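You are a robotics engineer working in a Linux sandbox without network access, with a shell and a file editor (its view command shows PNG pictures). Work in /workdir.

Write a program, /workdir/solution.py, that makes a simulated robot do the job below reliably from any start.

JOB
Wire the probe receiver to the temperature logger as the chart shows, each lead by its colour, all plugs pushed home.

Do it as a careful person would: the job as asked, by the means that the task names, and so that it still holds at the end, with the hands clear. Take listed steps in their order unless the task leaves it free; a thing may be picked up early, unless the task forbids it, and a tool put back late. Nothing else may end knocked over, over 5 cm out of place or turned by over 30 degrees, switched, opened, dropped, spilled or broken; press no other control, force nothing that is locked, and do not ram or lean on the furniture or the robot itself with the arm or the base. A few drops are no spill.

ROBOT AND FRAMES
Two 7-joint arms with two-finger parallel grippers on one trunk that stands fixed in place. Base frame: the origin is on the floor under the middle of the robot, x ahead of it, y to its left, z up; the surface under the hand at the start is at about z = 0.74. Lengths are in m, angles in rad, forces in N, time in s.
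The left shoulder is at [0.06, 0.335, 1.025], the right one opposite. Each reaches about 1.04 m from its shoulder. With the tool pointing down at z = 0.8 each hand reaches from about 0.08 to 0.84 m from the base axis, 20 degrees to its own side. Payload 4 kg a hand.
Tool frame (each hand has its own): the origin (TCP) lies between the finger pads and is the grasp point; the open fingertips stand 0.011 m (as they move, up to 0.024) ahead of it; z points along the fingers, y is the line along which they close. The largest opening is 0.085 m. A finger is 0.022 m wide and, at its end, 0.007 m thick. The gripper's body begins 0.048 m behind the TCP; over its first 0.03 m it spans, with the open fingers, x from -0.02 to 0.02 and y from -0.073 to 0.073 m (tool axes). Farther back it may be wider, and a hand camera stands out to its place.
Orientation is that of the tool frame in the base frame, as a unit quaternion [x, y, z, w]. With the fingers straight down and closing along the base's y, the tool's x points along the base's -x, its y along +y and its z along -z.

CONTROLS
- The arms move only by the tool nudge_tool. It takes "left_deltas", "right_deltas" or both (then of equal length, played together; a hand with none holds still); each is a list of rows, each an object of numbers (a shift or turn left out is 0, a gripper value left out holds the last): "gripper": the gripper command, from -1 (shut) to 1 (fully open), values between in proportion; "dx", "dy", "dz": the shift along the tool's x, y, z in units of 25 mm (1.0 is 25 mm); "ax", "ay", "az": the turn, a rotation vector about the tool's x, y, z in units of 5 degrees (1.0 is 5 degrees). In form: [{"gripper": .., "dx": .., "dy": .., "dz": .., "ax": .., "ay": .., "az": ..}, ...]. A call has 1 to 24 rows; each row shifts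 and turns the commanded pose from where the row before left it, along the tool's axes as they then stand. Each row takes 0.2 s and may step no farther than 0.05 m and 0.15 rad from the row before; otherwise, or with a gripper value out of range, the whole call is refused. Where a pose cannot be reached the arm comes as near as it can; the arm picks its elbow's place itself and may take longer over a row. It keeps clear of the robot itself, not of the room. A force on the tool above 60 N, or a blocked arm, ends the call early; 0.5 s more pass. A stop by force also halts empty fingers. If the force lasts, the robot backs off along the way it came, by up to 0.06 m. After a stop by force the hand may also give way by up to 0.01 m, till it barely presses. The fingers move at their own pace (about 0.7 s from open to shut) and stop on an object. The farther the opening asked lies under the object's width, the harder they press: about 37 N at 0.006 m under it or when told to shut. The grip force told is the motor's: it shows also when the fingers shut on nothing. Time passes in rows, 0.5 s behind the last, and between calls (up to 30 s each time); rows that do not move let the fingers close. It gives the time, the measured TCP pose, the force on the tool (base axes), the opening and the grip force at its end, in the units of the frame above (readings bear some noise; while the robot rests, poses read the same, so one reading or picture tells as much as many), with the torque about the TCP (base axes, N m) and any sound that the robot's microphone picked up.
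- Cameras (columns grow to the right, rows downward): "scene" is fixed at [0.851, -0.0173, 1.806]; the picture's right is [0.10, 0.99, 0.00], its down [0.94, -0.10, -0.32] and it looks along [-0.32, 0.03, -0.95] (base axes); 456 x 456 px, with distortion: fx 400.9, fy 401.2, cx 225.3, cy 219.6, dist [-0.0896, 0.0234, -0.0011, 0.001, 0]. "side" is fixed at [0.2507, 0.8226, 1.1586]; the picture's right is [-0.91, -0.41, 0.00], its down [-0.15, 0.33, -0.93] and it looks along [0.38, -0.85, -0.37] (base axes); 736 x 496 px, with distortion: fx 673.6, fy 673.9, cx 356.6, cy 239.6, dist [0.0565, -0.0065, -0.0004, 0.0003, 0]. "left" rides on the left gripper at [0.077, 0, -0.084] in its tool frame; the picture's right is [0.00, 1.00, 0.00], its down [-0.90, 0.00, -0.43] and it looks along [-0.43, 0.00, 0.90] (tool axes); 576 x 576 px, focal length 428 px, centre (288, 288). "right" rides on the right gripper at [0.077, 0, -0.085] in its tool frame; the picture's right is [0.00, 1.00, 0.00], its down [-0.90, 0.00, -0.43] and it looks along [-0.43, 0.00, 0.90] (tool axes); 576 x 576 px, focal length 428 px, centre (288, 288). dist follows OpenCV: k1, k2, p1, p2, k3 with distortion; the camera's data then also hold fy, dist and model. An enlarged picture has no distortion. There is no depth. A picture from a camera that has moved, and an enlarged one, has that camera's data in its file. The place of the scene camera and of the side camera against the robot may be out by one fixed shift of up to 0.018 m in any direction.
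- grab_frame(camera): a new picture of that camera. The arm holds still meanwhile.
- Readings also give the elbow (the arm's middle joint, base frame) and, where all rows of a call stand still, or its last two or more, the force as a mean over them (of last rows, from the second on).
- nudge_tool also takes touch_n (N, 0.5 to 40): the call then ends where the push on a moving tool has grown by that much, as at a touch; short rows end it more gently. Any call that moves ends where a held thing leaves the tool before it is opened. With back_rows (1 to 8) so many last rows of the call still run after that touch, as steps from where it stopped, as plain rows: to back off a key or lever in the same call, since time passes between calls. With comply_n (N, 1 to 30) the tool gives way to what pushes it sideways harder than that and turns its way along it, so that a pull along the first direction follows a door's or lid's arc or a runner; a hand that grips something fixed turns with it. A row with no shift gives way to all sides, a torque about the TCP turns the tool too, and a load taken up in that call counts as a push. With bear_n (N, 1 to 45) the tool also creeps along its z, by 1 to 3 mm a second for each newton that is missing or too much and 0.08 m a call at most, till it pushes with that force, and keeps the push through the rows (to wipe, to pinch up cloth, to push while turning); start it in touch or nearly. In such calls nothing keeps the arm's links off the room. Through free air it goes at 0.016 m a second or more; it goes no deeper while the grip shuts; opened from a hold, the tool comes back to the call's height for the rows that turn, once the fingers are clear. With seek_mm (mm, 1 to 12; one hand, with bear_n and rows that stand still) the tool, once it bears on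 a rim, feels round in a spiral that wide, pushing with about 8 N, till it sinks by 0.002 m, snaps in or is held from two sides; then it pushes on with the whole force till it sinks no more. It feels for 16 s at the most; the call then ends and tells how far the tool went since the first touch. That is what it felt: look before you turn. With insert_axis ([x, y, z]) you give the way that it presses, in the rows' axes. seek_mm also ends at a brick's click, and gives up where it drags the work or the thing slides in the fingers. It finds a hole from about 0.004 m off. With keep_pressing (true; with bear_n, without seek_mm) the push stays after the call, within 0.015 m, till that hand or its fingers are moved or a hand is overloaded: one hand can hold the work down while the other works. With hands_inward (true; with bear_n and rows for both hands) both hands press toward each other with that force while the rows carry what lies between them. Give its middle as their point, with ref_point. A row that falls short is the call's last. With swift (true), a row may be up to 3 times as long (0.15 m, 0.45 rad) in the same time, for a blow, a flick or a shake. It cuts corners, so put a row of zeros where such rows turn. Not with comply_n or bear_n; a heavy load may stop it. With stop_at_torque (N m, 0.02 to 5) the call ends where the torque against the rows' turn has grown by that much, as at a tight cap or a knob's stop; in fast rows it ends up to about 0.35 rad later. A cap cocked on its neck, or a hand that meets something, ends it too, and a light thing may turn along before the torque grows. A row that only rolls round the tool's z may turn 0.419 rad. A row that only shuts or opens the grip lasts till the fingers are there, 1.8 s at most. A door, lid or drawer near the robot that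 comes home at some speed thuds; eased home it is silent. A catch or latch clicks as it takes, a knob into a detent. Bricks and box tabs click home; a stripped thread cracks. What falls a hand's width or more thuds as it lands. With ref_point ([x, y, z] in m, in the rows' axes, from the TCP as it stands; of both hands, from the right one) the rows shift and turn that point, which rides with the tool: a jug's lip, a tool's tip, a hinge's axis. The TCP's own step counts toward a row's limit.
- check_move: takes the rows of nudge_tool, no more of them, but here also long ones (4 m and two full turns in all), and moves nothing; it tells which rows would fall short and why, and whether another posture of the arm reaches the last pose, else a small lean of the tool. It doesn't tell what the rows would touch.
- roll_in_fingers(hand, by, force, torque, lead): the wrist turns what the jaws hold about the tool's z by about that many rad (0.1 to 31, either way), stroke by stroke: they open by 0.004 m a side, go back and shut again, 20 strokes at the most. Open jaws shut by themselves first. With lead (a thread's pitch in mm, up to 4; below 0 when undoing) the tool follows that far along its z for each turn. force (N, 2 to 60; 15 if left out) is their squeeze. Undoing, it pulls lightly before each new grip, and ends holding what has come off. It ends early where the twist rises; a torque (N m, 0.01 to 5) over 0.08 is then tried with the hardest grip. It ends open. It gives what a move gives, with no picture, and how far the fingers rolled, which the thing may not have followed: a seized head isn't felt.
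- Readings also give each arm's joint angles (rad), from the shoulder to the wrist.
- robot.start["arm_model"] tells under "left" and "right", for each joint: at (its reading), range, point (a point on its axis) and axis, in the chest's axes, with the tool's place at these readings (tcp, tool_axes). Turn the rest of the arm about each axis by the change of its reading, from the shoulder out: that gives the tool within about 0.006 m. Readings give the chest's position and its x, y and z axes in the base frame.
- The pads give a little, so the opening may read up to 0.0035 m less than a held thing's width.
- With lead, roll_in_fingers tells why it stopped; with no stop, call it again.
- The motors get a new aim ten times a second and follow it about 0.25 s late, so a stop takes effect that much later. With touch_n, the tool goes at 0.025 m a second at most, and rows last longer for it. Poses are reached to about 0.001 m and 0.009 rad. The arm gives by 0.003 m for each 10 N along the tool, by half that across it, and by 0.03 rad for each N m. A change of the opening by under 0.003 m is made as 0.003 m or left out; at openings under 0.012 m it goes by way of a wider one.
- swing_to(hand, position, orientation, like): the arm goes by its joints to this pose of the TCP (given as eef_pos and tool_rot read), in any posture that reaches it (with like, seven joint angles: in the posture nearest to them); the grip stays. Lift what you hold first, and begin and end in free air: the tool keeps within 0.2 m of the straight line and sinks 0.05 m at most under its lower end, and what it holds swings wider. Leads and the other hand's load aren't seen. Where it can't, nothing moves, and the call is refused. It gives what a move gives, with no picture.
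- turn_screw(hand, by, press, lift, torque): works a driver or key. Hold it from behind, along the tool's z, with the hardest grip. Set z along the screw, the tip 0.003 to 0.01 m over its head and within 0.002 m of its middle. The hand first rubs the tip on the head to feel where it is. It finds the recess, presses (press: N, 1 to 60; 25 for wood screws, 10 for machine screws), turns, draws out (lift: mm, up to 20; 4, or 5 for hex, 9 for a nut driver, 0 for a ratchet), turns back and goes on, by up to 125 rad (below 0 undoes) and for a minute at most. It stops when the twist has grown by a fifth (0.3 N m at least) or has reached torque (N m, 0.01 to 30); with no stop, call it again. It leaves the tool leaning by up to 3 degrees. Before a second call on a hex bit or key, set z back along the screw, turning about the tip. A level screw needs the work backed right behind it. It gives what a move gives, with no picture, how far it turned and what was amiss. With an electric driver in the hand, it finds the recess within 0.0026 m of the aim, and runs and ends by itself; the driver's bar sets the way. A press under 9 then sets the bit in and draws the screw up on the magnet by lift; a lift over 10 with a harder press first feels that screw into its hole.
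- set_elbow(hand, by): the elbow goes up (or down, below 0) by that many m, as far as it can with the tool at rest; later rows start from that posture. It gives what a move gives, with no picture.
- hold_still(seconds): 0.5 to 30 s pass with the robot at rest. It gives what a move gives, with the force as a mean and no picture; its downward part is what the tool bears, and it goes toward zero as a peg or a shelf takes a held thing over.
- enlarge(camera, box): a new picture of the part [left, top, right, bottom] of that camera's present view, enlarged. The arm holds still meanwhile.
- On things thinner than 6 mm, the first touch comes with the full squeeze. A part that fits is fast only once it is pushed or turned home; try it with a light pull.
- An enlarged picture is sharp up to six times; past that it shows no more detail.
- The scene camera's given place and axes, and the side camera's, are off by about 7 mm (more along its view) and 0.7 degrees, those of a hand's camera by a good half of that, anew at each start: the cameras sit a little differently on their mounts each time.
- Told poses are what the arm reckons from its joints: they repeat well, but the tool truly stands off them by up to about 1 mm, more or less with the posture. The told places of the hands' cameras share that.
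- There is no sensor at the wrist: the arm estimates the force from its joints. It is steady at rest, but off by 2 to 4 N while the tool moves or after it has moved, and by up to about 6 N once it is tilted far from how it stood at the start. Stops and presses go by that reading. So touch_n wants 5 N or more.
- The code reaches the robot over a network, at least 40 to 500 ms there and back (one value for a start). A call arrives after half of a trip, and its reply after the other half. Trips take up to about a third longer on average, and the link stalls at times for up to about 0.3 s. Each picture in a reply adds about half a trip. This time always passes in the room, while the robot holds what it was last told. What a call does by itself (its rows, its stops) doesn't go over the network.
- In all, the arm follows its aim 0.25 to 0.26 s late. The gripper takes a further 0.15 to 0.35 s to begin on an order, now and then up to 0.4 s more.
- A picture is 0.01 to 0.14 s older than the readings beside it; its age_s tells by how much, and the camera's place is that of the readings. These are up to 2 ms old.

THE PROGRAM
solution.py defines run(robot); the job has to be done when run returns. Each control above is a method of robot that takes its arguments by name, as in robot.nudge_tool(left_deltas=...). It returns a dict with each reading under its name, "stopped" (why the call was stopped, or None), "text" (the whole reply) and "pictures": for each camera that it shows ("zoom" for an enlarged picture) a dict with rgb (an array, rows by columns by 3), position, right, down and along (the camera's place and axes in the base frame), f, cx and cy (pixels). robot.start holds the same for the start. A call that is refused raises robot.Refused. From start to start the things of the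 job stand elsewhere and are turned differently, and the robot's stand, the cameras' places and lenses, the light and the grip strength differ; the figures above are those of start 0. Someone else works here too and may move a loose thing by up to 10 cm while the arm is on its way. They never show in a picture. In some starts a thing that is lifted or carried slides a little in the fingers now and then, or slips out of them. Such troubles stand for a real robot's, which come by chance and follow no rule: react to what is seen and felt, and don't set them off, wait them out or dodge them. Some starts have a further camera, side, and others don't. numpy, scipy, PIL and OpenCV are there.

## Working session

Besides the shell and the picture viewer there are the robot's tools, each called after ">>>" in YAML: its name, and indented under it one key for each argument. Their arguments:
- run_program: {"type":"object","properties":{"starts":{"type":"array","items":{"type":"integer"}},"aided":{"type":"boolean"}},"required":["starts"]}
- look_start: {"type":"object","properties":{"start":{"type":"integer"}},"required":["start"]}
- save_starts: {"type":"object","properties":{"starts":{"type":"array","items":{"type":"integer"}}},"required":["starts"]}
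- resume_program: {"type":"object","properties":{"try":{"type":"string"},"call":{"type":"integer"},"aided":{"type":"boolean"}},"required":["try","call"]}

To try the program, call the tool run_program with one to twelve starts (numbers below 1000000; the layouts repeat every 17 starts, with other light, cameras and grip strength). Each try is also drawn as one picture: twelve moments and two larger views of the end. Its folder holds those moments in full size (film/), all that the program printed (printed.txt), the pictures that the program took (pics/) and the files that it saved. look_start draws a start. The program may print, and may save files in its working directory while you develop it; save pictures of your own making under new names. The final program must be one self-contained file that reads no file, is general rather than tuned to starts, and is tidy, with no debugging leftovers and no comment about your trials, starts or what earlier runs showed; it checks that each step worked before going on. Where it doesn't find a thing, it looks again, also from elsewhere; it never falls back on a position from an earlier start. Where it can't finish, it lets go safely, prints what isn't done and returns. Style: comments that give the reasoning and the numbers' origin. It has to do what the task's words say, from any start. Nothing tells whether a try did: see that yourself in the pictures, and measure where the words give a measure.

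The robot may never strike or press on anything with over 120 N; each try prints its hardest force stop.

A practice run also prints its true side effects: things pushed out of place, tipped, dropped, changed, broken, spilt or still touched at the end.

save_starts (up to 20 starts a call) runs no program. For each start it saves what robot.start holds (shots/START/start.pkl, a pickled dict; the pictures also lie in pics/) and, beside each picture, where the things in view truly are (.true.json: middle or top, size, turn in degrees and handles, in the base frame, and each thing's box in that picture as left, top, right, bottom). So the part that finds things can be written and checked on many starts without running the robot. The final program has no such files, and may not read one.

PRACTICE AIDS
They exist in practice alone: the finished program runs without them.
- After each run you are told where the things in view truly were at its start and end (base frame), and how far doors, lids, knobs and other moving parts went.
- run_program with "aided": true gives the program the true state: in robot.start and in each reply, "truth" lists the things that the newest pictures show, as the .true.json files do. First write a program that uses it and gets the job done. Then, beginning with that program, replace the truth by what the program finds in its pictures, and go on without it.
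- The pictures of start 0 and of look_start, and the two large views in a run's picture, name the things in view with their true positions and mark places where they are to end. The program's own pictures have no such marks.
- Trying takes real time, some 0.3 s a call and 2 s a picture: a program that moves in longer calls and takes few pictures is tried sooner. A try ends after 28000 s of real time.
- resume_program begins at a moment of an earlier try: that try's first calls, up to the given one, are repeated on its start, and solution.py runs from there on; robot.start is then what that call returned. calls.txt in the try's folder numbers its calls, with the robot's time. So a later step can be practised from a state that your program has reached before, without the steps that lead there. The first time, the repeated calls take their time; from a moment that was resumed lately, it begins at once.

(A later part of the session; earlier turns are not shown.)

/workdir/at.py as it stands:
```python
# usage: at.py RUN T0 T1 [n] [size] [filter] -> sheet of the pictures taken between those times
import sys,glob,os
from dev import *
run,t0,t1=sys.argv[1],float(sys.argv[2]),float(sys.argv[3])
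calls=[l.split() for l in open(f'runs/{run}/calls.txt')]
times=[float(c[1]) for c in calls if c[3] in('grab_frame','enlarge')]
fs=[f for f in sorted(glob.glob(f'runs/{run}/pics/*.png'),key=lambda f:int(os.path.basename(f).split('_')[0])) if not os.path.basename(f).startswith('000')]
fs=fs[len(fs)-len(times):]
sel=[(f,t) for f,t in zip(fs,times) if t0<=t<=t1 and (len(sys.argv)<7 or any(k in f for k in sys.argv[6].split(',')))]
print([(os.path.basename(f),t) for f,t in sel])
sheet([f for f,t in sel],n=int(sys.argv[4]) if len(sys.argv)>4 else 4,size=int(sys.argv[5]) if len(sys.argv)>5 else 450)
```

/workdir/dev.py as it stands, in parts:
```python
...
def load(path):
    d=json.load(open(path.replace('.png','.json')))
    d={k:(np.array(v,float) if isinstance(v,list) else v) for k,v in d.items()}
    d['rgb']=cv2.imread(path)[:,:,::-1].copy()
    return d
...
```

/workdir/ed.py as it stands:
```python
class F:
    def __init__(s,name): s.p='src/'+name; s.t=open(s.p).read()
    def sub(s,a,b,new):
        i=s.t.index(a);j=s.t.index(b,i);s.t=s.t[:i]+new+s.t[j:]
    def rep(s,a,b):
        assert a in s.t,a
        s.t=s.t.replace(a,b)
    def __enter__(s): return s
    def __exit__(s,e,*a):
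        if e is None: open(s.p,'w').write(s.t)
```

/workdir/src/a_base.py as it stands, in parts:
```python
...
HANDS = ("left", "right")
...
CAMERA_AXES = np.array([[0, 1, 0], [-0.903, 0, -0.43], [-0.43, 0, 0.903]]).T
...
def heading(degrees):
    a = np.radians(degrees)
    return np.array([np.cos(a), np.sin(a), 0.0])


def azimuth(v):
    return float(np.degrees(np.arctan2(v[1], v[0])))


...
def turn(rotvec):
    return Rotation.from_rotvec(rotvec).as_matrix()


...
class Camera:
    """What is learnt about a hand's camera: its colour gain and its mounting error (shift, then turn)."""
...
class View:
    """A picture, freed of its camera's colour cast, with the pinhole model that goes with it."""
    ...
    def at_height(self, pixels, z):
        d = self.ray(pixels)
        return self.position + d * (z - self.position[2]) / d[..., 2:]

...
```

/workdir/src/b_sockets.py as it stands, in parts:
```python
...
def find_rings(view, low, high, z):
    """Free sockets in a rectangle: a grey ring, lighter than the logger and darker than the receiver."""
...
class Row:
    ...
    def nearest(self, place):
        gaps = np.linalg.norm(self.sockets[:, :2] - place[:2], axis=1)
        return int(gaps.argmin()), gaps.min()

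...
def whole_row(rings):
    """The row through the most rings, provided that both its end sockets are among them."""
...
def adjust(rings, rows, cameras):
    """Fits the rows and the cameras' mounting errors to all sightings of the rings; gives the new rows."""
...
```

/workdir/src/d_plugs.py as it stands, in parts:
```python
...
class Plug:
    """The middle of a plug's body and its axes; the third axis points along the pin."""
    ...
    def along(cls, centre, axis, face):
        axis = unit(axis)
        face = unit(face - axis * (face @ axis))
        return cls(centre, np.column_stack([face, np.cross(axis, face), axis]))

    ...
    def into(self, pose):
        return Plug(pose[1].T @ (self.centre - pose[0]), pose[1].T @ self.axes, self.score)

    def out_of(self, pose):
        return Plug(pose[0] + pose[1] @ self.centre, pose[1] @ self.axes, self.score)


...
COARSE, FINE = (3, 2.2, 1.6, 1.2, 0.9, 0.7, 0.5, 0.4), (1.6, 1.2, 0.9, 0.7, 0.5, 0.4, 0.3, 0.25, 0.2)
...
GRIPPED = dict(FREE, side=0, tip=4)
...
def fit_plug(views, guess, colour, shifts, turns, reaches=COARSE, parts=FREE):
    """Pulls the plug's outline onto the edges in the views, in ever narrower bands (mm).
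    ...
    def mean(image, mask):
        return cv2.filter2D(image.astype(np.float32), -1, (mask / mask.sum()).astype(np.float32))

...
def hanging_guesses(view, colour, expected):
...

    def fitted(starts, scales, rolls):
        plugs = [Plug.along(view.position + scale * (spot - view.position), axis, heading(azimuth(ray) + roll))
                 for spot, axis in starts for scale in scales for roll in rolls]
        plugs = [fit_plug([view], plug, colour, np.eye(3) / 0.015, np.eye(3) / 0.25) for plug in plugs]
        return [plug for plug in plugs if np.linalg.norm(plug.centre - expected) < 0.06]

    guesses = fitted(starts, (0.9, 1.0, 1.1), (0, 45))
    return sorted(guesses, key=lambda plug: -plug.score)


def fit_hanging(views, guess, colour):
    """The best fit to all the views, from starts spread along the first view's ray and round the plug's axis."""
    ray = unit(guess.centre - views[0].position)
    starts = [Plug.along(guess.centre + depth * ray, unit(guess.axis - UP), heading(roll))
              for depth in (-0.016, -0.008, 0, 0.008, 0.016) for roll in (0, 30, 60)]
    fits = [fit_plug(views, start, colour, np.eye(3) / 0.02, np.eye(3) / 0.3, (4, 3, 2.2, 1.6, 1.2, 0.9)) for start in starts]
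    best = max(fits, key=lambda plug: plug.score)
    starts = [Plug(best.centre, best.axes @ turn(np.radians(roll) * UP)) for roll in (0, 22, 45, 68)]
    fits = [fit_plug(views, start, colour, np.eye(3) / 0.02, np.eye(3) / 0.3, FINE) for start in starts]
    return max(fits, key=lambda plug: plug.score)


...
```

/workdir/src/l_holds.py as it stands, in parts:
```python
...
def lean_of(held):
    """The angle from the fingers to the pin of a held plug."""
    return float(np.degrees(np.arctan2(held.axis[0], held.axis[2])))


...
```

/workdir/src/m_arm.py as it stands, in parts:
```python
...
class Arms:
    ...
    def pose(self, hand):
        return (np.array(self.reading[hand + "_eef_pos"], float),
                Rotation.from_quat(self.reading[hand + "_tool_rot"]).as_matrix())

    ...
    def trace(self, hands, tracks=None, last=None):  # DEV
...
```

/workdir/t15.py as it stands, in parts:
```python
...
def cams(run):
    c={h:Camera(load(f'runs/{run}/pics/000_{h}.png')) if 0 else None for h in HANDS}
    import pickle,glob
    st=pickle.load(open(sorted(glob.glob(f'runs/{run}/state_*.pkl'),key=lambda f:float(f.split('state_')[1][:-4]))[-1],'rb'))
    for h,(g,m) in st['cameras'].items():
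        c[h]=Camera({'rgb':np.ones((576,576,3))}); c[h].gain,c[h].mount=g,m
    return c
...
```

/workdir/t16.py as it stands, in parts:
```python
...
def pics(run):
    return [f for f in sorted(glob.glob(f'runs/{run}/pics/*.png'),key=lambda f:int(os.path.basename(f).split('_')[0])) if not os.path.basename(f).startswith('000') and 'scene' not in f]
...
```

```bash
cd /workdir && python - <<'E'
from ed import F
with F('d_plugs.py') as f:
    f.sub('''
    def fitted(starts, scales, rolls):''','def fit_hanging','''    plugs = [Plug.along(view.position + scale * (spot - view.position), axis, heading(azimuth(ray) + roll))
             for spot, axis in starts for scale in (0.9, 1.0, 1.1) for roll in (0, 45)]
    plugs = [fit_plug([view], plug, colour, np.eye(3) / 0.015, np.eye(3) / 0.25) for plug in plugs]
    return sorted((plug for plug in plugs if np.linalg.norm(plug.centre - expected) < 0.06), key=lambda plug: -plug.score)


''')
E
grep -h "^HANG" runs/025_*/trace.txt | sed 's/.*score //' | awk '{print $1}' | sort | head -8 | tr '\n' ' '; echo; grep "^ROWS" runs/025_start4/trace.txt | cut -c1-900; sed -n '/===== orange/,/TROUBLE 754/p' runs/025_start4/trace.txt | grep -E "^HELD|^RING|^ENTER|^HANG|yaw|TROUBLE|NOTE" | cut -c1-170; for r in 8 13 0; do echo start $r; grep -E "^HELD|^STEP|^=====" runs/025_start$r/trace.txt | grep -B6 -A0 False | cut -c1-120; done
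```

```text
0.39 0.57 0.78 0.80 0.83 0.85 0.86 0.86 
ROWS [([0.7252818402031623, 0.05954250125509087, 0.7818499570128897], 1.9274324627999562), ([0.6225981097090962, 0.06550255628210272, 0.781978889186491], 1.799522919801921)] MOUNT [[0.002005861428274358, -0.0026137546260321686, -0.0026817914108908532, 0.00437216206970902, 0.006977994266894913, -0.010356559138108807], [-0.0004358361886264006, 0.000606136653406368, -0.004631272326477129, -0.002402928682378263, -0.003987251003716822, -0.0006056804554851123]]
ROWS [([0.7251931001018722, 0.05948403351917252, 0.7819536575653776], 1.8153130248634164), ([0.6226939839509431, 0.06564771926885177, 0.7818798236297251], 1.6580871133741013)] MOUNT [[0.0032300828683675758, -0.003870841361077448, -0.0013693984086666918, -0.0006233616363597631, 0.0035272143912669827, -0.0075180273183275215], [0.00019339368709047619, -0.00018631596207429774, -0.0045114208488203755, -0.00434281559314906, -0.006151843282544794, 0.0003761160816432757]]
HELD left in tool [-2.8  1.2 25.1] tip [15.9  1.  46. ] angle 41.8 clear 5.7 score 0.89 width 0.014 True
   twistless yaw -135.53247456105834 plane -23.0295372114104
HANG orange [0.473  0.0198 0.7945] [-0.1524  0.0378 -0.9876] tilt 9.0 roll 52 score 0.89 None
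   yaw 160 askew 28.03086446763394 toward 8.98206802212088
HELD right in tool [-6.  -0.1 24.2] tip [10.7 -0.4 46.6] angle 36.7 clear 3.9 score 0.91 width 0.0144 True
RING right [('logger', array([0.4, 0.2, 0. ]))]
RING left [('receiver', array([ 2.3, -1.7,  0. ]))]
RING left [('receiver', array([0.9, 1.9, 0. ]))]
RING right [('logger', array([-0.2,  0. ,  0. ]))]
HELD left in tool [-3.6  0.7 23.9] tip [15.6  0.6 44.3] angle 43.3 clear 3.9 score 0.74 width 0.014 True
HELD right in tool [-6.   0.1 24.7] tip [11.   0.1 46.9] angle 37.4 clear 4.2 score 0.92 width 0.014 True
ENTER left 750.9 tip [-0.1  0.6 -1.1] F [-4.2, 1.8, 8.6] grip 40.0  
HELD left in tool [-3.6  0.9 25.7] tip [20.6  0.9 39.8] angle 59.6 clear 2.3 score 0.93 width 0.014 False
TROUBLE 754.1 set_in a pin did not find its hole
start 8
===== red 710.2
STEP 710.2 pick ()
HELD right in tool [-4.3 -0.3 26. ] tip [14.2 -0.3 47. ] angle 41.4 clear 5.3 score 0.83 width 0.0139 True
STEP 727.2 take_hanging ('left',)
HELD left in tool [ 3.3 -0.3 15.4] tip [21.1 -0.2 37. ] angle 39.4 clear 2.4 score 0.96 width 0.0139 True
STEP 763.5 set_in ()
HELD left in tool [ 3.1 -0.9 14.1] tip [20.8 -0.8 35.9] angle 39.0 clear 1.4 score 0.93 width 0.0139 False
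start 13
===== blue 503.6
STEP 503.6 pick ()
HELD right in tool [-3.2  0.8 25.3] tip [15.1  0.8 46.5] angle 40.8 clear 5.7 score 0.79 width 0.014 True
STEP 525.2 take_hanging ('left',)
HELD left in tool [ 4.7  0.1 17.2] tip [22.8 -0.2 38.6] angle 40.3 clear 4.7 score 0.89 width 0.014 True
STEP 558.7 set_in ()
HELD left in tool [ 2.9  1.3 15.1] tip [21.   1.1 36.5] angle 40.2 clear 2.0 score 0.90 width 0.014 False
start 0
HELD left in tool [-3.4 -0.2 26.2] tip [15.1 -0.1 47.2] angle 41.2 clear 6.1 score 0.90 width 0.014 True
HELD right in tool [-0.8  0.4 22.1] tip [16.5  0.6 44.1] angle 38.4 clear 5.2 score 0.95 width 0.014 True
===== red 674.9
STEP 674.9 pick ()
HELD right in tool [-4.2 -0.6 26.2] tip [14.2 -0.5 47.3] angle 41.2 clear 5.6 score 0.93 width 0.014 True
STEP 693.6 take_hanging ('left',)
HELD left in tool [ 5.1  0.2 13.1] tip [22.7  0.3 34.9] angle 38.9 clear 1.8 score 0.89 width 0.014 False
```

```bash
cd /workdir && python - <<'E'
import re,glob,numpy as np
from collections import defaultdict
D=defaultdict(list)
for d in sorted(glob.glob('runs/025_*')):
    step=None;hold={}
    for l in open(d+'/trace.txt'):
        p=l.split()
        if not p: continue
        if p[0]=='=====': col=p[1]
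        if p[0]=='STEP': step=p[2]
        if p[0]=='yaw': tow=float(p[5]); ask=float(p[1])
        if p[0]=='HANG': tilt=float(re.search(r'tilt (\S+)',l).group(1))
        if p[0]=='HELD':
            c=np.array(re.search(r'\[([^\]]*)\]',l).group(1).split(),float); a=float(re.search(r'angle (\S+)',l).group(1)); cl=float(re.search(r'clear (\S+)',l).group(1))
            A=np.radians(a); rad=c[0]*np.cos(A)-c[2]*np.sin(A)
            if step=='set_in': D['slide',p[1]].append((cl-hold[p[1]][0],rad-hold[p[1]][1],a-hold[p[1]][2]))
            else: D[step,p[1]].append((cl,rad,a)+((tow,tilt) if step=='take_hanging' else ()))
            if step=='take_hanging' and cl<3.6: print(d[9:],col,p[1],'clear',cl,'rad %.1f'%rad,'ang',a,'toward %.1f'%tow,'tilt',tilt)
            hold[p[1]]=(cl,rad,a)
np.set_printoptions(precision=1,suppress=True)
for k,v in D.items():
    v=np.array(v); print(k,len(v),'mean',v.mean(0),'sd',v.std(0),'min',v.min(0),'max',v.max(0))
E
python at.py 025_start4 730 760 4 450
```

```text
start0 red left clear 1.8 rad -4.3 ang 38.9 toward -2.7 tilt 7.5
start105 yellow right clear 3.2 rad -18.3 ang 48.8 toward 10.8 tilt 12.4
start11 blue left clear 2.9 rad -6.6 ang 39.8 toward -8.0 tilt 8.9
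start13 yellow right clear 3.0 rad -4.7 ang 37.2 toward -6.4 tilt 8.4
start14 blue left clear 3.4 rad -6.1 ang 41.0 toward -8.3 tilt 9.2
start14 red left clear 2.9 rad -7.2 ang 39.7 toward -3.9 tilt 7.8
start16 white right clear 3.3 rad -23.3 ang 39.2 toward 9.1 tilt 9.1
start8 red left clear 2.4 rad -7.2 ang 39.4 toward -2.7 tilt 8.3
start9 white right clear 3.1 rad -13.8 ang 39.3 toward 8.6 tilt 8.6
start9 blue right clear 3.3 rad -8.1 ang 40.0 toward -20.9 tilt 21.4
start9 red left clear 3.4 rad -5.1 ang 40.7 toward -3.7 tilt 8.7
start9 red right clear 3.0 rad -7.4 ang 39.9 toward -14.9 tilt 17.5
('pick', 'right') 29 mean [  5.3 -19.5  40.9] sd [0.5 1.4 0.9] min [  4. -23.  39.] max [  6.2 -14.8  44.3]
('take_hanging', 'left') 48 mean [ 4.4 -7.4 40.9 -3.3 11.6] sd [0.9 1.3 2.4 8.8 5.8] min [  1.8 -10.6  38.9 -24.2   4.4] max [ 6.5 -4.3 49.7 19.3 34.6]
('slide', 'left') 90 mean [-0.2  0.   0.6] sd [0.9 1.2 2.3] min [-2.7 -5.  -5.1] max [ 2.5  2.7 16.3]
('slide', 'right') 89 mean [ 0.2  0.2 -0.1] sd [0.5 1.1 1.9] min [-1.2 -4.  -6.8] max [2.2 4.3 7. ]
('pick', 'left') 41 mean [  5.6 -20.1  41.7] sd [0.5 1.8 0.9] min [  4.6 -24.4  39.9] max [  7.  -13.1  43.6]
('take_hanging', 'right') 55 mean [  4.5 -12.9  39.9   2.1  10.4] sd [0.9 5.  2.1 9.5 4.3] min [  3.  -23.3  36.3 -20.9   3.4] max [ 6.5 -4.4 48.8 10.8 27.6]
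[('441_zoom.png', 737.5), ('443_zoom.png', 741.0), ('445_scene.png', 745.0), ('446_zoom.png', 745.3), ('447_zoom.png', 745.6), ('448_zoom.png', 745.9), ('449_zoom.png', 746.4), ('454_zoom.png', 754.3), ('455_left.png', 754.9), ('456_right.png', 755.1), ('457_scene.png', 755.5)]
```

View /workdir/v/a.png

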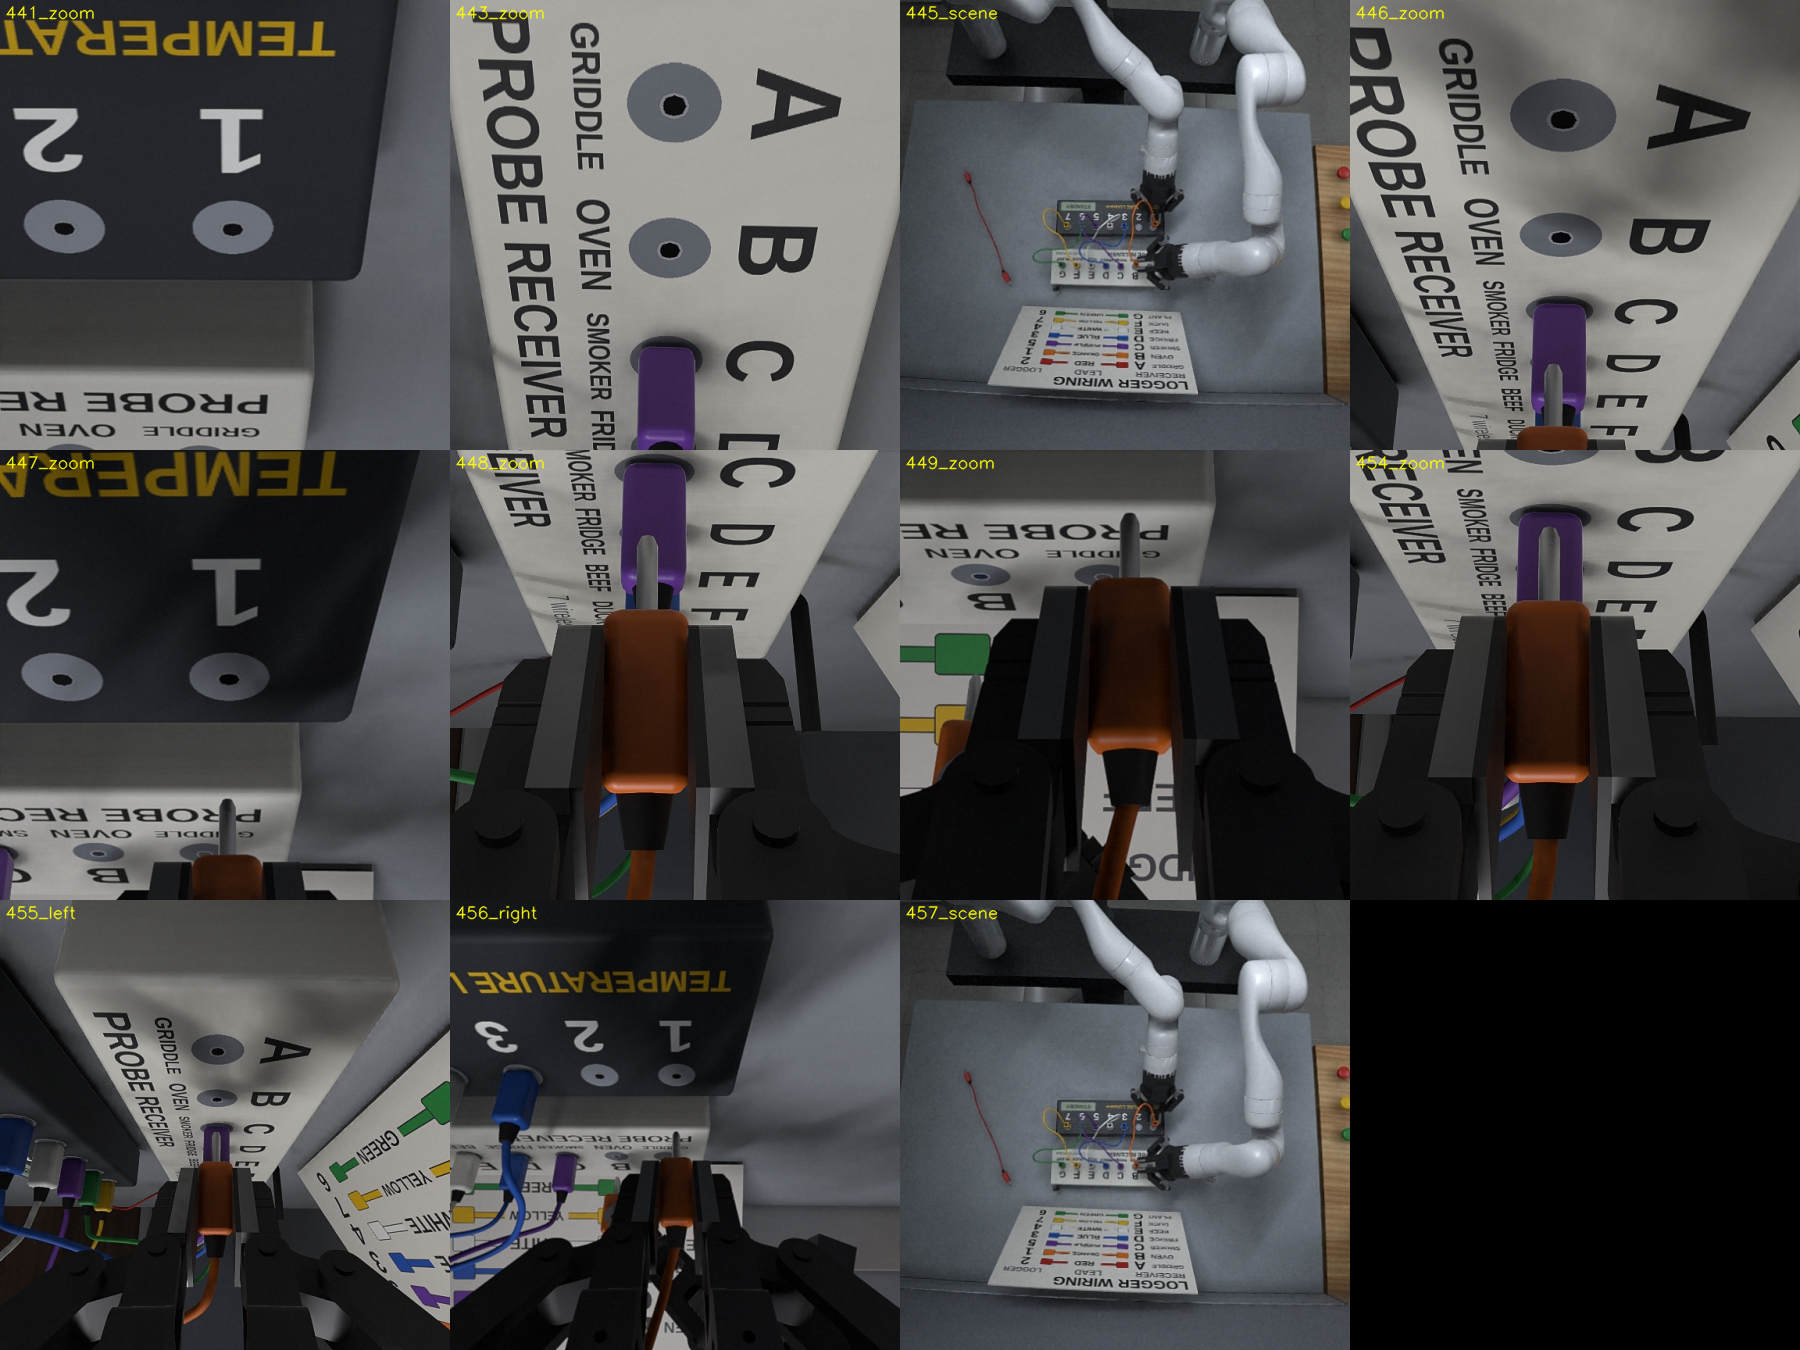

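```bash
cd /workdir && cat > t17.py <<'E'
from t16 import *
def pose_of(view):
    axes=view.told[1]@CAMERA_AXES.T
    return axes
def held_cases(run):
    P=pics(run); n=0;out=[];prev={}
    for l in open(f'runs/{run}/trace.txt'):
        p=l.split()
        if not p: continue
        if p[0]=='pic': n=int(p[1])
        if p[0]=='=====': col=p[1]
        if p[0]=='STEP': step=p[2]
        if p[0]=='t': prev['pos',p[2]]=np.array(re.search(r'\[([^\]]*)\]',l).group(1).split(),float)
        if p[0]=='HELD':
            c,t=[np.array(m.split(),float)/1000 for m in re.findall(r'\[([^\]]*)\]',l)[:2]]
            plug=Plug.along(c,t-c,np.array([0,1.,0])); plug.score=float(re.search(r'score (\S+)',l).group(1))
            out.append((P[n-1],col,p[1],step,prev.get(p[1]) if step=='set_in' else None,plug)); prev[p[1]]=plug
    return out
def tool_pose(f,hand,run):
    # the start's picture gives the camera's place in the tool frame
    d=load(f); z=load(f'runs/{run}/pics/000_{hand}.png') if os.path.exists(f'runs/{run}/pics/000_{hand}.png') else None
    return d
if __name__=='__main__':
    run='025_start4'
    print(open(f'runs/{run}/pics/448_zoom.json').read()[:900]); print(sorted(os.listdir(f'runs/{run}/pics'))[:8])
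E
python t17.py; sed -n 1,30p t13.py | cut -c1-200
```

```text
{"position": [0.7215, 0.2659, 0.8678], "right": [0.9995, 0.0299, -0.0009], "down": [0.0123, -0.3852, 0.9227], "along": [0.0273, -0.9223, -0.3855], "f": 1071.3, "cx": 280.5, "cy": 87.7, "age_s": 0.032}
['000_left.json', '000_left.png', '000_right.json', '000_right.png', '000_scene.json', '000_scene.png', '000_side.json', '000_side.png']
from dev import *
exec(srcs(*'a'))
from kin0 import Arm
np.set_printoptions(precision=2,suppress=True)
s=pickle.load(open('shots/0/start.pkl','rb'))
A={h:Arm(s,h) for h in HANDS}
def eye_pose(target, yaw, lean, distance):
    axes = tool_axes(yaw, lean)
    return target - axes @ (CAMERA_AT + distance * CAMERA_AXES[:, 2]), axes
P=np.array([0,0.62,0,1.0,0,1.35,0])
for h in HANDS:
    S=SIDE[h]
    rest=eye_pose(np.array([0.68,0.31*S,0.74]),0,-22,0.45)
    q,e=A[h].ik(*rest,P,P);print(h,'rest',rest[0],q,'%.3f'%e)
    for name,p,y,l in (('far',(0.75,0.3*S,0.767),0,-48),('far2',(0.94,0.5*S,0.767),10,-48),('top',(0.55,0.3*S,1.19),0,-48),('hold',(0.45,0,1.12),-90 if S>0 else 120,-25 if S>0 else 0),('hold0',(0.45,0
        q1=q.copy()
        for t in np.linspace(0,1,12)[1:]:
            q1,e=A[h].ik(rest[0]+t*(np.array(p)-rest[0]),tool_axes(y*t,-22+t*(l+22)),q1)
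        print('  ',name,q1,'%.3f'%e,'elbow',A[h].fk(q1)[2][3])
```

```bash
cd /workdir && cat > t17.py <<'E'
from t16 import *
def held_cases(run):
    P=pics(run); n=0;out=[];prev={}
    for l in open(f'runs/{run}/trace.txt'):
        p=l.split()
        if not p: continue
        if p[0]=='pic': n=int(p[1])
        if p[0]=='=====': col=p[1]
        if p[0]=='STEP': step=p[2]
        if p[0]=='t': prev['pos',p[2]]=np.array(re.search(r'\[([^\]]*)\]',l).group(1).split(),float)
        if p[0]=='HELD':
            c,t=[np.array(m.split(),float)/1000 for m in re.findall(r'\[([^\]]*)\]',l)[:2]]
            plug=Plug.along(c,t-c,np.array([0,1.,0])); plug.score=float(re.search(r'score (\S+)',l).group(1))
            out.append((P[n-1],col,p[1],step,prev.get(p[1]) if step=='set_in' else None,plug,prev['pos',p[1]])); prev[p[1]]=plug
    return out
def fits_of(view,pose,guess,colour,tilts,slides):
    shifts = (pose[1] / [0.006, 0.0007, 0.006]).T
    turns = (pose[1] / [0.03, 0.2, 0.03]).T
    return [fit_plug([view], Plug(guess.centre + slide * guess.axis, turn([0, tilt, 0]) @ guess.axes).out_of(pose), colour, shifts, turns, (3, 2.2) + FINE, GRIPPED).into(pose) for slide in slides for tilt in tilts]
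if __name__=='__main__':
  for run in sys.argv[1:]:
    C=cams(run)
    for f,col,hand,step,guess,got,pos in held_cases(run):
        if guess is None: continue
        view=View(load(f),C[hand]); A=view.told[1]@CAMERA_AXES.T; u,_,vt=np.linalg.svd(A); pose=(pos,u@vt)
        F=fits_of(view,pose,guess,col,(-0.4,-0.2,0,0.2,0.4),(-0.005,0,0.005))
        b=max(F,key=lambda p:p.score-0.25*np.linalg.norm(p.axis-guess.axis))
        if got.score<0.8 or np.linalg.norm(b.tip-got.tip)>0.0007 or abs(lean_of(got)-lean_of(guess))>5:
            print(run[9:],os.path.basename(f),col,hand,'guess %.0f (%.2f)'%(lean_of(guess),guess.score),'got %.0f %.2f'%(lean_of(got),got.score),'new %.0f %.2f'%(lean_of(b),b.score),((b.tip-got.tip)*1000).round(1),'all',sorted({(round(p.score,2),round(lean_of(p))) for p in F})[::-1][:4])
E
python t17.py $(cd runs; ls -d 025_*)
```

```text
0 347_zoom.png purple left guess 43 (0.90) got 48 0.96 new 48 0.96 [-0.1 -0.  -0. ] all [(0.96, 48), (0.88, 77), (0.78, 36), (0.39, 13)]
103 525_zoom.png red left guess 40 (0.94) got 47 0.89 new 47 0.90 [ 0.1 -0.  -0. ] all [(0.9, 47), (0.89, 47), (0.76, 81), (0.73, 65)]
105 173_zoom.png yellow right guess 49 (0.78) got 44 0.77 new 44 0.77 [ 0.1 -0.   0. ] all [(0.82, 86), (0.77, 44), (0.56, 68), (0.39, 26)]
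105 241_zoom.png white left guess 41 (0.80) got 42 0.93 new 41 0.93 [-0.5 -0.   0.5] all [(0.93, 42), (0.93, 41), (0.78, 88), (0.73, 63)]
105 452_zoom.png orange right guess 39 (0.89) got 42 0.77 new 42 0.77 [ 0.2 -0.  -0.3] all [(0.77, 43), (0.77, 42), (0.76, 43), (0.76, 42)]
11 392_zoom.png purple right guess 44 (0.83) got 38 0.95 new 38 0.95 [-0.   0.   0.1] all [(0.95, 38), (0.76, 94), (0.75, 94), (0.54, 13)]
13 585_zoom.png red right guess 40 (0.90) got 47 0.89 new 48 0.84 [-0.7 -0.   1.2] all [(0.84, 48), (0.8, 66), (0.8, 45), (0.79, 46)]
13 592_zoom.png red right guess 47 (0.89) got 41 0.81 new 40 0.82 [ 0.1  0.  -0. ] all [(0.82, 41), (0.82, 40), (0.75, 62), (0.69, 90)]
4 102_zoom.png green left guess 39 (0.97) got 46 0.94 new 47 0.94 [ 0.2 -0.  -0.1] all [(0.94, 47), (0.93, 47), (0.92, 46), (0.86, 63)]
4 244_zoom.png white left guess 41 (0.84) got 36 0.96 new 37 0.90 [-0.   0.4  0.3] all [(0.9, 37), (0.89, 36), (0.79, 92), (0.66, 60)]
4 448_zoom.png orange left guess 42 (0.89) got 43 0.74 new 44 0.90 [0.  0.1 0.2] all [(0.9, 44), (0.89, 44), (0.82, 83), (0.81, 82)]
4 454_zoom.png orange left guess 43 (0.74) got 60 0.93 new 44 0.90 [-4.7 -0.1  4.9] all [(0.92, 60), (0.91, 60), (0.9, 44), (0.89, 44)]
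6 148_zoom.png yellow left guess 42 (0.85) got 48 0.91 new 48 0.81 [ 0.1 -0.1  0. ] all [(0.81, 85), (0.81, 48), (0.79, 48), (0.78, 48)]
9 232_zoom.png white right guess 39 (0.81) got 44 0.80 new 47 0.76 [0.2 0.8 0.5] all [(0.76, 47), (0.75, 48), (0.73, 47), (0.73, 46)]
```

```bash
cd /workdir && sed -n '/===== purple/,$p' runs/025_start4/trace.txt | grep -E "^HELD|^RING|^ENTER|^TRACK|^====|^SEATED|^RELAX" | cut -c1-130 | head -60; grep -h "^ENTER" runs/025_*/trace.txt | python -c "
import sys,re,numpy as np
for h in ('left','right'):
    pass
L=sys.stdin.readlines()
for h in ('left','right'):
    v=np.array([re.search(r'tip \[([^\]]*)\]',l).group(1).split() for l in L if h in l],float); g=v[v[:,2]<-3]
    print(h,g.mean(0),g.std(0),abs(g).max(0)); print(v[v[:,2]>=-3])
"
```

```text
===== purple 537.1
TRACK receiver match 0.62 moved 1.5
TRACK logger match 0.45 moved 1.5
HELD left in tool [-4.2  0.4 25.8] tip [14.6  0.5 46.5] angle 42.1 clear 5.1 score 0.97 width 0.014 True
HELD right in tool [-1.8  0.  23.7] tip [15.6  0.2 45.7] angle 38.4 clear 5.8 score 0.90 width 0.0144 True
RING right [('logger', array([0.3, 0.1, 0. ]))]
RING left [('receiver', array([-1. , -1.7,  0. ]))]
RING left [('receiver', array([1. , 1.8, 0. ]))]
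RING right [('logger', array([-0.5,  0. ,  0. ]))]
HELD left in tool [-4.5  1.1 24.5] tip [14.8  1.  44.8] angle 43.6 clear 3.7 score 0.92 width 0.014 True
HELD right in tool [-1.5  0.1 22.9] tip [15.8  0.2 44.9] angle 38.2 clear 5.4 score 0.99 width 0.014 True
ENTER left 614.4 tip [ 1.  -0.1 -1.4] F [-1.9, -0.6, 8.5] grip 39.9  
HELD left in tool [-4.6  0.8 25. ] tip [14.7  0.7 45.3] angle 43.5 clear 4.0 score 0.96 width 0.014 True
ENTER left 629.0 tip [  0.2  -2.6 -10.7] F [-2.3, -0.2, 3.0] grip 39.9  stopped in row 8 (left hand): it sank and bears again, or 
ENTER right 633.2 tip [ 0.4  0.6 -9.1] F [-3.1, -1.1, 7.5] grip 40.5  
RELAX left 648.3 tip [  3.5  -3.9 -15.3] F [-14.4, 3.3, 4.1] grip 39.9  
RELAX right 656.0 tip [  0.2   0.5 -13.7] F [-1.7, 1.2, 3.5] grip 39.9  
SEATED left gap -0.5 score 0.93 [ 3.  -0.4 13.5] True
SEATED right gap -0.2 score 0.97 [ 0.8 -0.1 13.8] True
===== orange 669.9
TRACK receiver match 0.63 moved 5.0
TRACK logger match 0.42 moved 1.5
HELD left in tool [-2.8  1.2 25.1] tip [15.9  1.  46. ] angle 41.8 clear 5.7 score 0.89 width 0.014 True
HELD right in tool [-6.  -0.1 24.2] tip [10.7 -0.4 46.6] angle 36.7 clear 3.9 score 0.91 width 0.0144 True
RING right [('logger', array([0.4, 0.2, 0. ]))]
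RING left [('receiver', array([ 2.3, -1.7,  0. ]))]
RING left [('receiver', array([0.9, 1.9, 0. ]))]
RING right [('logger', array([-0.2,  0. ,  0. ]))]
HELD left in tool [-3.6  0.7 23.9] tip [15.6  0.6 44.3] angle 43.3 clear 3.9 score 0.74 width 0.014 True
HELD right in tool [-6.   0.1 24.7] tip [11.   0.1 46.9] angle 37.4 clear 4.2 score 0.92 width 0.014 True
ENTER left 750.9 tip [-0.1  0.6 -1.1] F [-4.2, 1.8, 8.6] grip 40.0  
HELD left in tool [-3.6  0.9 25.7] tip [20.6  0.9 39.8] angle 59.6 clear 2.3 score 0.93 width 0.014 False
HELD left in tool [ 5.2  1.3 18. ] tip [23.1  1.  39.6] angle 39.7 clear 5.7 score 0.79 width 0.0173 True
RING right [('logger', array([-0. , -0.3,  0. ]))]
RING left [('receiver', array([-0.9, -1.8,  0. ]))]
RING left [('receiver', array([1.1, 1.6, 0. ]))]
RING right [('logger', array([-0.1,  0.2,  0. ]))]
HELD left in tool [ 2.6  0.8 19.4] tip [21.4  0.3 40.2] angle 42.1 clear 5.0 score 0.81 width 0.014 True
HELD right in tool [-6.3 -0.2 24.8] tip [10.1 -0.1 47.5] angle 35.9 clear 4.6 score 0.90 width 0.014 True
ENTER left 819.1 tip [-0.4 -1.6 -7.8] F [-1.9, -2.2, 5.7] grip 39.5  
ENTER right 823.3 tip [ 0.3 -0.  -7.7] F [-2.1, 0.8, 7.6] grip 39.8  
RELAX left 832.7 tip [ -0.3  -1.3 -14.3] F [-2.6, -2.6, 3.6] grip 39.1  
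RELAX right 840.5 tip [  0.3  -0.  -14.1] F [-1.7, 0.3, 4.2] grip 39.6  
SEATED left gap -0.7 score 0.98 [ 0.  -1.2 13.3] True
SEATED right gap -0.0 score 0.97 [ 0.3  0.2 14. ] True
===== red 854.8
TRACK receiver match 0.59 moved 1.0
TRACK logger match 0.38 moved 2.9
HELD right in tool [-0.4 -0.3 23.1] tip [17.2 -0.3 44.9] angle 39.0 clear 6.2 score 0.85 width 0.014 True
HELD left in tool [ 4.4  1.1 18.1] tip [22.2  0.7 39.7] angle 39.4 clear 5.3 score 0.89 width 0.014 True
RING right [('logger', array([ 0.1, -0.1,  0. ]))]
RING left [('receiver', array([-0.5, -1.5,  0. ]))]
RING left [('receiver', array([1.1, 1.8, 0. ]))]
RING right [('logger', array([-0.2, -0. ,  0. ]))]
HELD left in tool [ 4.6  1.3 18. ] tip [22.3  0.9 39.7] angle 39.1 clear 5.3 score 0.92 width 0.014 True
HELD right in tool [ 0.7 -0.2 22.7] tip [18.4 -0.2 44.5] angle 39.0 clear 6.5 score 0.97 width 0.014 True
ENTER left 929.4 tip [ 0.3 -1.9 -9.3] F [-1.1, -1.4, 5.1] grip 39.6  
ENTER right 933.6 tip [ 0.2  0.2 -8.6] F [-2.3, -0.9, 8.4] grip 39.9  
RELAX left 939.6 tip [  0.3  -1.8 -15.1] F [-0.3, -2.7, 3.4] grip 39.9  
RELAX right 947.4 tip [  0.1  -0.1 -14. ] F [-1.2, -0.6, 3.2] grip 39.7  
left [-0.02142857 -0.75238095 -7.07857143] [0.30357843 0.78489857 1.70098511] [ 0.9  2.9 10.7]
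[[-0.7 -0.  -2.5]
 [ 1.  -0.1 -1.4]
 [-0.1  0.6 -1.1]]
right [ 0.22619048  0.05714286 -7.86071429] [0.43619541 0.19717391 1.94354964] [ 1.6  0.6 14. ]
[[ 0.3 -0.1 -0.1]
 [ 0.2  0.8 -0.8]]
```

```bash
cd /workdir && cat > t18.py <<'E'
import re,glob,sys,numpy as np
np.set_printoptions(precision=1,suppress=True,linewidth=200)
ALL={'left':[],'right':[]}
for d in sorted(glob.glob('runs/%s_*'%sys.argv[1])):
    R={'left':[],'right':[]};out={'left':[],'right':[]}
    for l in open(d+'/trace.txt'):
        p=l.split()
        if not p: continue
        if p[0]=='RING':
            m=re.search(r'array\(\[([^\]]*)\]',l); R[p[1]].append(np.array(m.group(1).split(','),float)[:2] if m else np.full(2,np.nan))
        if p[0]=='RELAX':
            t=np.array(re.search(r'tip \[([^\]]*)\]',l).group(1).split(),float)[:2]; F=np.array(re.search(r'F \[([^\]]*)\]',l).group(1).split(','),float)[:2]
            out[p[1]].append(np.r_[t,t+R[p[1]][-1],R[p[1]][-2]])
    z=re.findall(r'^ROWS.*?([\d.]+)\], ',open(d+'/trace.txt').read(),re.M)[-1]
    print(d[9:].ljust(9),z[:6],' | '.join('%s vs near %s vs far %s'%(h,np.nanmedian(out[h],0)[:2],np.nanmedian(out[h],0)[2:4]) for h in out))
    for h in out: ALL[h]+=out[h]
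for h in ALL:
    v=np.array(ALL[h]); print(h,'mean',np.nanmean(v,0),'sd',np.nanstd(v,0),'rms mid',np.sqrt(np.nanmean(((v[:,:2]+v[:,2:4])/2)**2,0)),'nan',np.isnan(v).any(1).sum())
E
python t18.py 025; grep -h "^RELAX" runs/024_*/trace.txt | python -c "
import sys,re,numpy as np
L=sys.stdin.readlines()
for h in ('left','right'):
    v=np.array([re.search(r'tip \[([^\]]*)\]',l).group(1).split() for l in L if h in l],float); print(h,v.mean(0).round(2),v.std(0).round(2))
"
```

```text
start0    0.7814 left vs near [ 0.2 -1.9] vs far [ 0.7 -1.1] | right vs near [0.2 0.1] vs far [-0.4 -0.2]
start10   0.7811 left vs near [-0.2 -0.6] vs far [-1.4  0.6] | right vs near [0.1 0.1] vs far [0.2 0.2]
start103  0.7820 left vs near [-0.2 -0.9] vs far [-0.1 -0.4] | right vs near [0.  0.1] vs far [0.  0.2]
start105  0.7817 left vs near [ 0.3 -0.8] vs far [ 0.4 -0.7] | right vs near [0.6 0.2] vs far [1.2 0.2]
start11   0.7816 left vs near [ 0.  -0.3] vs far [ 0.  -0.7] | right vs near [0.  0.2] vs far [-0.3  0.5]
start13   0.7814 left vs near [ 0.  -0.7] vs far [ 0.3 -0.2] | right vs near [0.1 0. ] vs far [0.  0.3]
start14   0.7814 left vs near [0.3 0. ] vs far [ 1.1 -0.6] | right vs near [-0.2  0.2] vs far [0.  0.2]
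start16   0.7813 left vs near [ 0.2 -0.6] vs far [-0.2  0. ] | right vs near [0.3 0. ] vs far [1.  0.4]
start4    0.7819 left vs near [ 0.1 -1.8] vs far [ 1.1 -0.1] | right vs near [0.3 0.3] vs far [0.1 0.2]
start6    0.7819 left vs near [ 0.6 -0.6] vs far [ 1.2 -0.6] | right vs near [0.3 0.1] vs far [0.4 0.3]
start8    0.7818 left vs near [ 0.  -0.7] vs far [ 0.  -0.2] | right vs near [0.6 0. ] vs far [ 0.7 -0.3]
start9    0.7818 left vs near [ 0.1 -0.7] vs far [-0.1  0. ] | right vs near [-0.1  0.1] vs far [ 0.4 -0.1]
left mean [ 0.1 -0.8  0.4 -0.1 -0.1 -0.5] sd [0.5 0.8 1.3 2.1 0.6 0.7] rms mid [0.8 1.2] nan 1
right mean [ 0.2  0.1  0.3  0.1 -0.1 -0. ] sd [0.5 0.3 0.6 0.3 0.5 0.3] rms mid [0.6 0.3] nan 0
left [  0.1   -0.72 -14.31] [0.47 0.63 0.71]
right [  0.39  -0.13 -13.9 ] [0.64 0.31 0.96]
```

```bash
cd /workdir && cat > t19.py <<'E'
from t16 import *
for run in sys.argv[1:]:
    C={h:Camera(load(f'runs/{run}/pics/000_{h}.png')) for h in HANDS}
    P=pics(run)[:9]; rings=[]; views=[]
    for f in P:
        v=View(load(f),C['left' if 'left' in f else 'right']); views.append(v)
        rings+=find_rings(v,(0.45,-0.32),(0.82,0.34),0.781)
        if len(views)==1: rows={b:whole_row([r for r in rings if r.box==b]) for b in ('receiver','logger')}
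    rows=adjust(rings,rows,list(C.values()))
    o=[]
    for k,v in enumerate(views):
        for b,row in rows.items():
            g=[row.nearest(v.at_height(r.pixel,row.centre[2]))[1] for r in rings if r.box==b and r.view is v]
            if len(g)>4: o.append((round(1000*np.percentile(g,30),1),k,b[0],len(g),round(1000*min(g),1)))
    print(run,sorted(o)[::-1][:3])
E
python t19.py $(cd runs; ls -d 025_* 024_*) | sed 's/np.float64//g'
```

```text
024_start0 [((0.8), 0, 'r', 7, (0.8)), ((0.5), 1, 'l', 7, (0.4)), ((0.3), 7, 'r', 7, (0.1))]
024_start103 [((0.9), 0, 'r', 8, (0.8)), ((0.8), 0, 'l', 7, (0.7)), ((0.7), 1, 'r', 9, (0.6))]
024_start105 [((0.5), 1, 'r', 9, (0.4)), ((0.4), 2, 'l', 7, (0.1)), ((0.3), 5, 'r', 8, (0.2))]
024_start106 [((0.8), 0, 'r', 8, (0.7)), ((0.7), 1, 'r', 8, (0.6)), ((0.7), 1, 'l', 7, (0.6))]
024_start15 [((1.5), 7, 'r', 8, (1.4)), ((1.5), 7, 'l', 5, (1.5)), ((0.7), 8, 'r', 8, (0.5))]
024_start9 [((1.8), 0, 'r', 7, (1.8)), ((1.6), 0, 'l', 7, (1.6)), ((1.3), 1, 'r', 8, (1.3))]
025_start0 [((1.2), 0, 'r', 7, (1.1)), ((0.9), 3, 'l', 7, (0.9)), ((0.8), 3, 'r', 8, (0.8))]
025_start10 [((2.0), 0, 'r', 8, (1.3)), ((2.0), 0, 'l', 7, (1.6)), ((1.0), 2, 'r', 7, (0.3))]
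025_start103 [((1.1), 1, 'r', 8, (1.0)), ((0.9), 1, 'l', 7, (0.8)), ((0.6), 0, 'r', 8, (0.4))]
025_start105 [((0.5), 1, 'r', 8, (0.4)), ((0.4), 2, 'l', 7, (0.1)), ((0.3), 8, 'l', 6, (0.1))]
025_start11 [((0.8), 0, 'l', 7, (0.8)), ((0.7), 0, 'r', 8, (0.7)), ((0.4), 8, 'r', 8, (0.3))]
025_start13 [((0.3), 2, 'r', 8, (0.1)), ((0.2), 7, 'r', 8, (0.2)), ((0.2), 6, 'r', 8, (0.2))]
025_start14 [((0.6), 1, 'r', 8, (0.6)), ((0.4), 1, 'l', 7, (0.3)), ((0.4), 0, 'r', 8, (0.3))]
025_start16 [((0.4), 1, 'r', 9, (0.3)), ((0.4), 1, 'l', 7, (0.4)), ((0.4), 0, 'r', 8, (0.4))]
025_start4 [((2.0), 0, 'r', 7, (1.8)), ((1.5), 0, 'l', 7, (1.2)), ((1.4), 1, 'l', 7, (1.1))]
025_start6 [((0.8), 0, 'l', 7, (0.3)), ((0.6), 8, 'r', 8, (0.5)), ((0.6), 0, 'r', 8, (0.2))]
025_start8 [((1.1), 0, 'r', 9, (0.9)), ((0.9), 0, 'l', 7, (0.8)), ((0.5), 3, 'l', 7, (0.5))]
025_start9 [((1.8), 0, 'r', 7, (1.7)), ((1.6), 0, 'l', 7, (1.6)), ((1.4), 1, 'r', 8, (1.3))]
```

```bash
cd /workdir && grep "^TRACK" runs/025_*/trace.txt | awk '$6>4.5 || $4<0.2' | cut -c10- | head -20; grep -c "^TRACK" runs/025_*/trace.txt | cut -c10- | tr '\n' ' '; echo; grep -h "^RING" runs/025_*/trace.txt | grep -c "\[\]"; python - <<'E'
import re,glob,json,numpy as np
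# did any lead get moved between the start and its pick?
for d in sorted(glob.glob('runs/025_*')):
    s=int(d.split('start')[1])
    fs=glob.glob(f'shots/{s}/pics/*scene*.true.json')
    if not fs: continue
    T=json.load(open(fs[0])); T=T if isinstance(T,list) else T.get('things',T)
    seen=set();o=[]
    for l in open(d+'/trace.txt'):
        if l.startswith('CLOSE'):
            c=l.split()[1]
            if c in seen: continue
            seen.add(c); p=np.array(re.search(r'\[([^\]]*)\]',l).group(1).split(),float)
            g=[np.linalg.norm(np.array(t['centre'])-p) for t in T if t['name']==c+' plug']
            o.append('%s%.0f'%(c[0],1000*min(g)) if g else c[0]+'?')
    print(d[9:],' '.join(o))
E
```

```text
start0/trace.txt:TRACK logger match 0.18 moved 3.5
start0/trace.txt:TRACK logger match 0.19 moved 3.5
start0/trace.txt:TRACK logger match 0.17 moved 3.5
start0/trace.txt:TRACK logger match 0.18 moved 1.5
start10/trace.txt:TRACK logger match 0.18 moved 2.0
start10/trace.txt:TRACK logger match 0.16 moved 204.8
start10/trace.txt:TRACK logger match 0.18 moved 209.7
start10/trace.txt:TRACK logger match 0.16 moved 205.9
start10/trace.txt:TRACK logger match 0.17 moved 209.1
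start10/trace.txt:TRACK logger match 0.18 moved 206.2
start10/trace.txt:TRACK logger match 0.15 moved 206.9
start103/trace.txt:TRACK logger match 0.18 moved 1.0
start103/trace.txt:TRACK logger match 0.12 moved 199.2
start105/trace.txt:TRACK logger match 0.16 moved 1.5
start11/trace.txt:TRACK logger match 0.14 moved 184.7
start11/trace.txt:TRACK logger match 0.16 moved 132.6
start11/trace.txt:TRACK logger match 0.16 moved 133.1
start11/trace.txt:TRACK logger match 0.13 moved 183.5
start11/trace.txt:TRACK logger match 0.14 moved 185.3
start11/trace.txt:TRACK logger match 0.15 moved 134.5
start0/trace.txt:16 start10/trace.txt:28 start103/trace.txt:18 start105/trace.txt:16 start11/trace.txt:32 start13/trace.txt:20 start14/trace.txt:16 start16/trace.txt:22 start4/trace.txt:16 start6/trace.txt:22 start8/trace.txt:16 start9/trace.txt:16 
1
start0 g? y? w2 b5 p73 o2 r5
start10 g? y? w4 b3 p4 o4 r4
start11 g? y? w3 b3 p3 o4 r2
start13 g? y? w3 b2 p24 o2 r2
start14 g? y? w3 b3 p3 o4 r3
start16 g? y? w3 b3 p3 o49 r3
start4 g? y? w3 b3 p2 o3 r29
start6 g? y? w4 b3 p5 o4 r2
start8 g? y? w2 b3 p4 o7 r4
start9 g? y? w1 b3 p1 o5 r3
```

```bash
cd /workdir && for r in 10 11 6 16; do grep "^TRACK" runs/025_start$r/trace.txt | awk '{printf "%s%s/%s ", substr($2,1,1),$4,$6}'; echo; done
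```

```text
r0.53/1.0 l0.18/2.0 r0.51/1.0 l0.20/2.0 r0.47/1.0 l0.16/204.8 r0.74/2.5 l0.79/1.5 r0.46/1.0 l0.18/209.7 r0.71/2.5 l0.76/1.5 r0.45/1.8 l0.16/205.9 r0.69/2.1 l0.72/1.5 r0.46/1.0 l0.17/209.1 r0.67/2.5 l0.70/1.5 r0.43/1.0 l0.18/206.2 r0.60/2.5 l0.62/1.5 r0.41/1.0 l0.15/206.9 r0.56/2.1 l0.61/1.5 
r0.63/1.8 l0.14/184.7 r0.87/0.0 l0.90/0.0 r0.61/1.8 l0.16/132.6 r0.81/0.0 l0.82/0.0 r0.56/3.2 l0.16/133.1 r0.73/1.5 l0.84/0.0 r0.60/1.8 l0.13/183.5 r0.68/0.0 l0.73/0.0 r0.58/1.8 l0.14/185.3 r0.74/1.5 l0.70/1.5 r0.60/1.5 l0.15/134.5 r0.72/0.0 l0.67/0.0 r0.58/1.5 l0.16/136.7 r0.67/1.5 l0.59/1.5 r0.55/1.5 l0.16/141.1 r0.61/0.0 l0.60/0.0 
r0.58/1.5 l0.15/1.5 r0.54/1.5 l0.15/1.5 r0.53/0.0 l0.16/1.5 r0.52/1.5 l0.16/1.5 r0.52/1.5 l0.16/2.1 r0.50/1.0 l0.12/199.4 r0.68/0.0 l0.66/1.5 r0.50/1.5 l0.13/199.0 r0.62/0.0 l0.60/1.5 r0.48/0.0 l0.12/205.1 r0.60/0.0 l0.58/0.0 
r0.61/1.0 l0.23/0.0 r0.57/0.0 l0.22/0.0 r0.53/0.0 l0.18/2.5 r0.52/1.0 l0.14/0.0 r0.52/1.0 l0.14/0.0 r0.53/1.0 l0.13/60.0 r0.74/0.0 l0.66/1.5 r0.52/0.0 l0.13/61.5 r0.71/0.0 l0.63/0.0 r0.51/0.0 l0.14/21.0 r0.67/0.0 l0.54/0.0 
```

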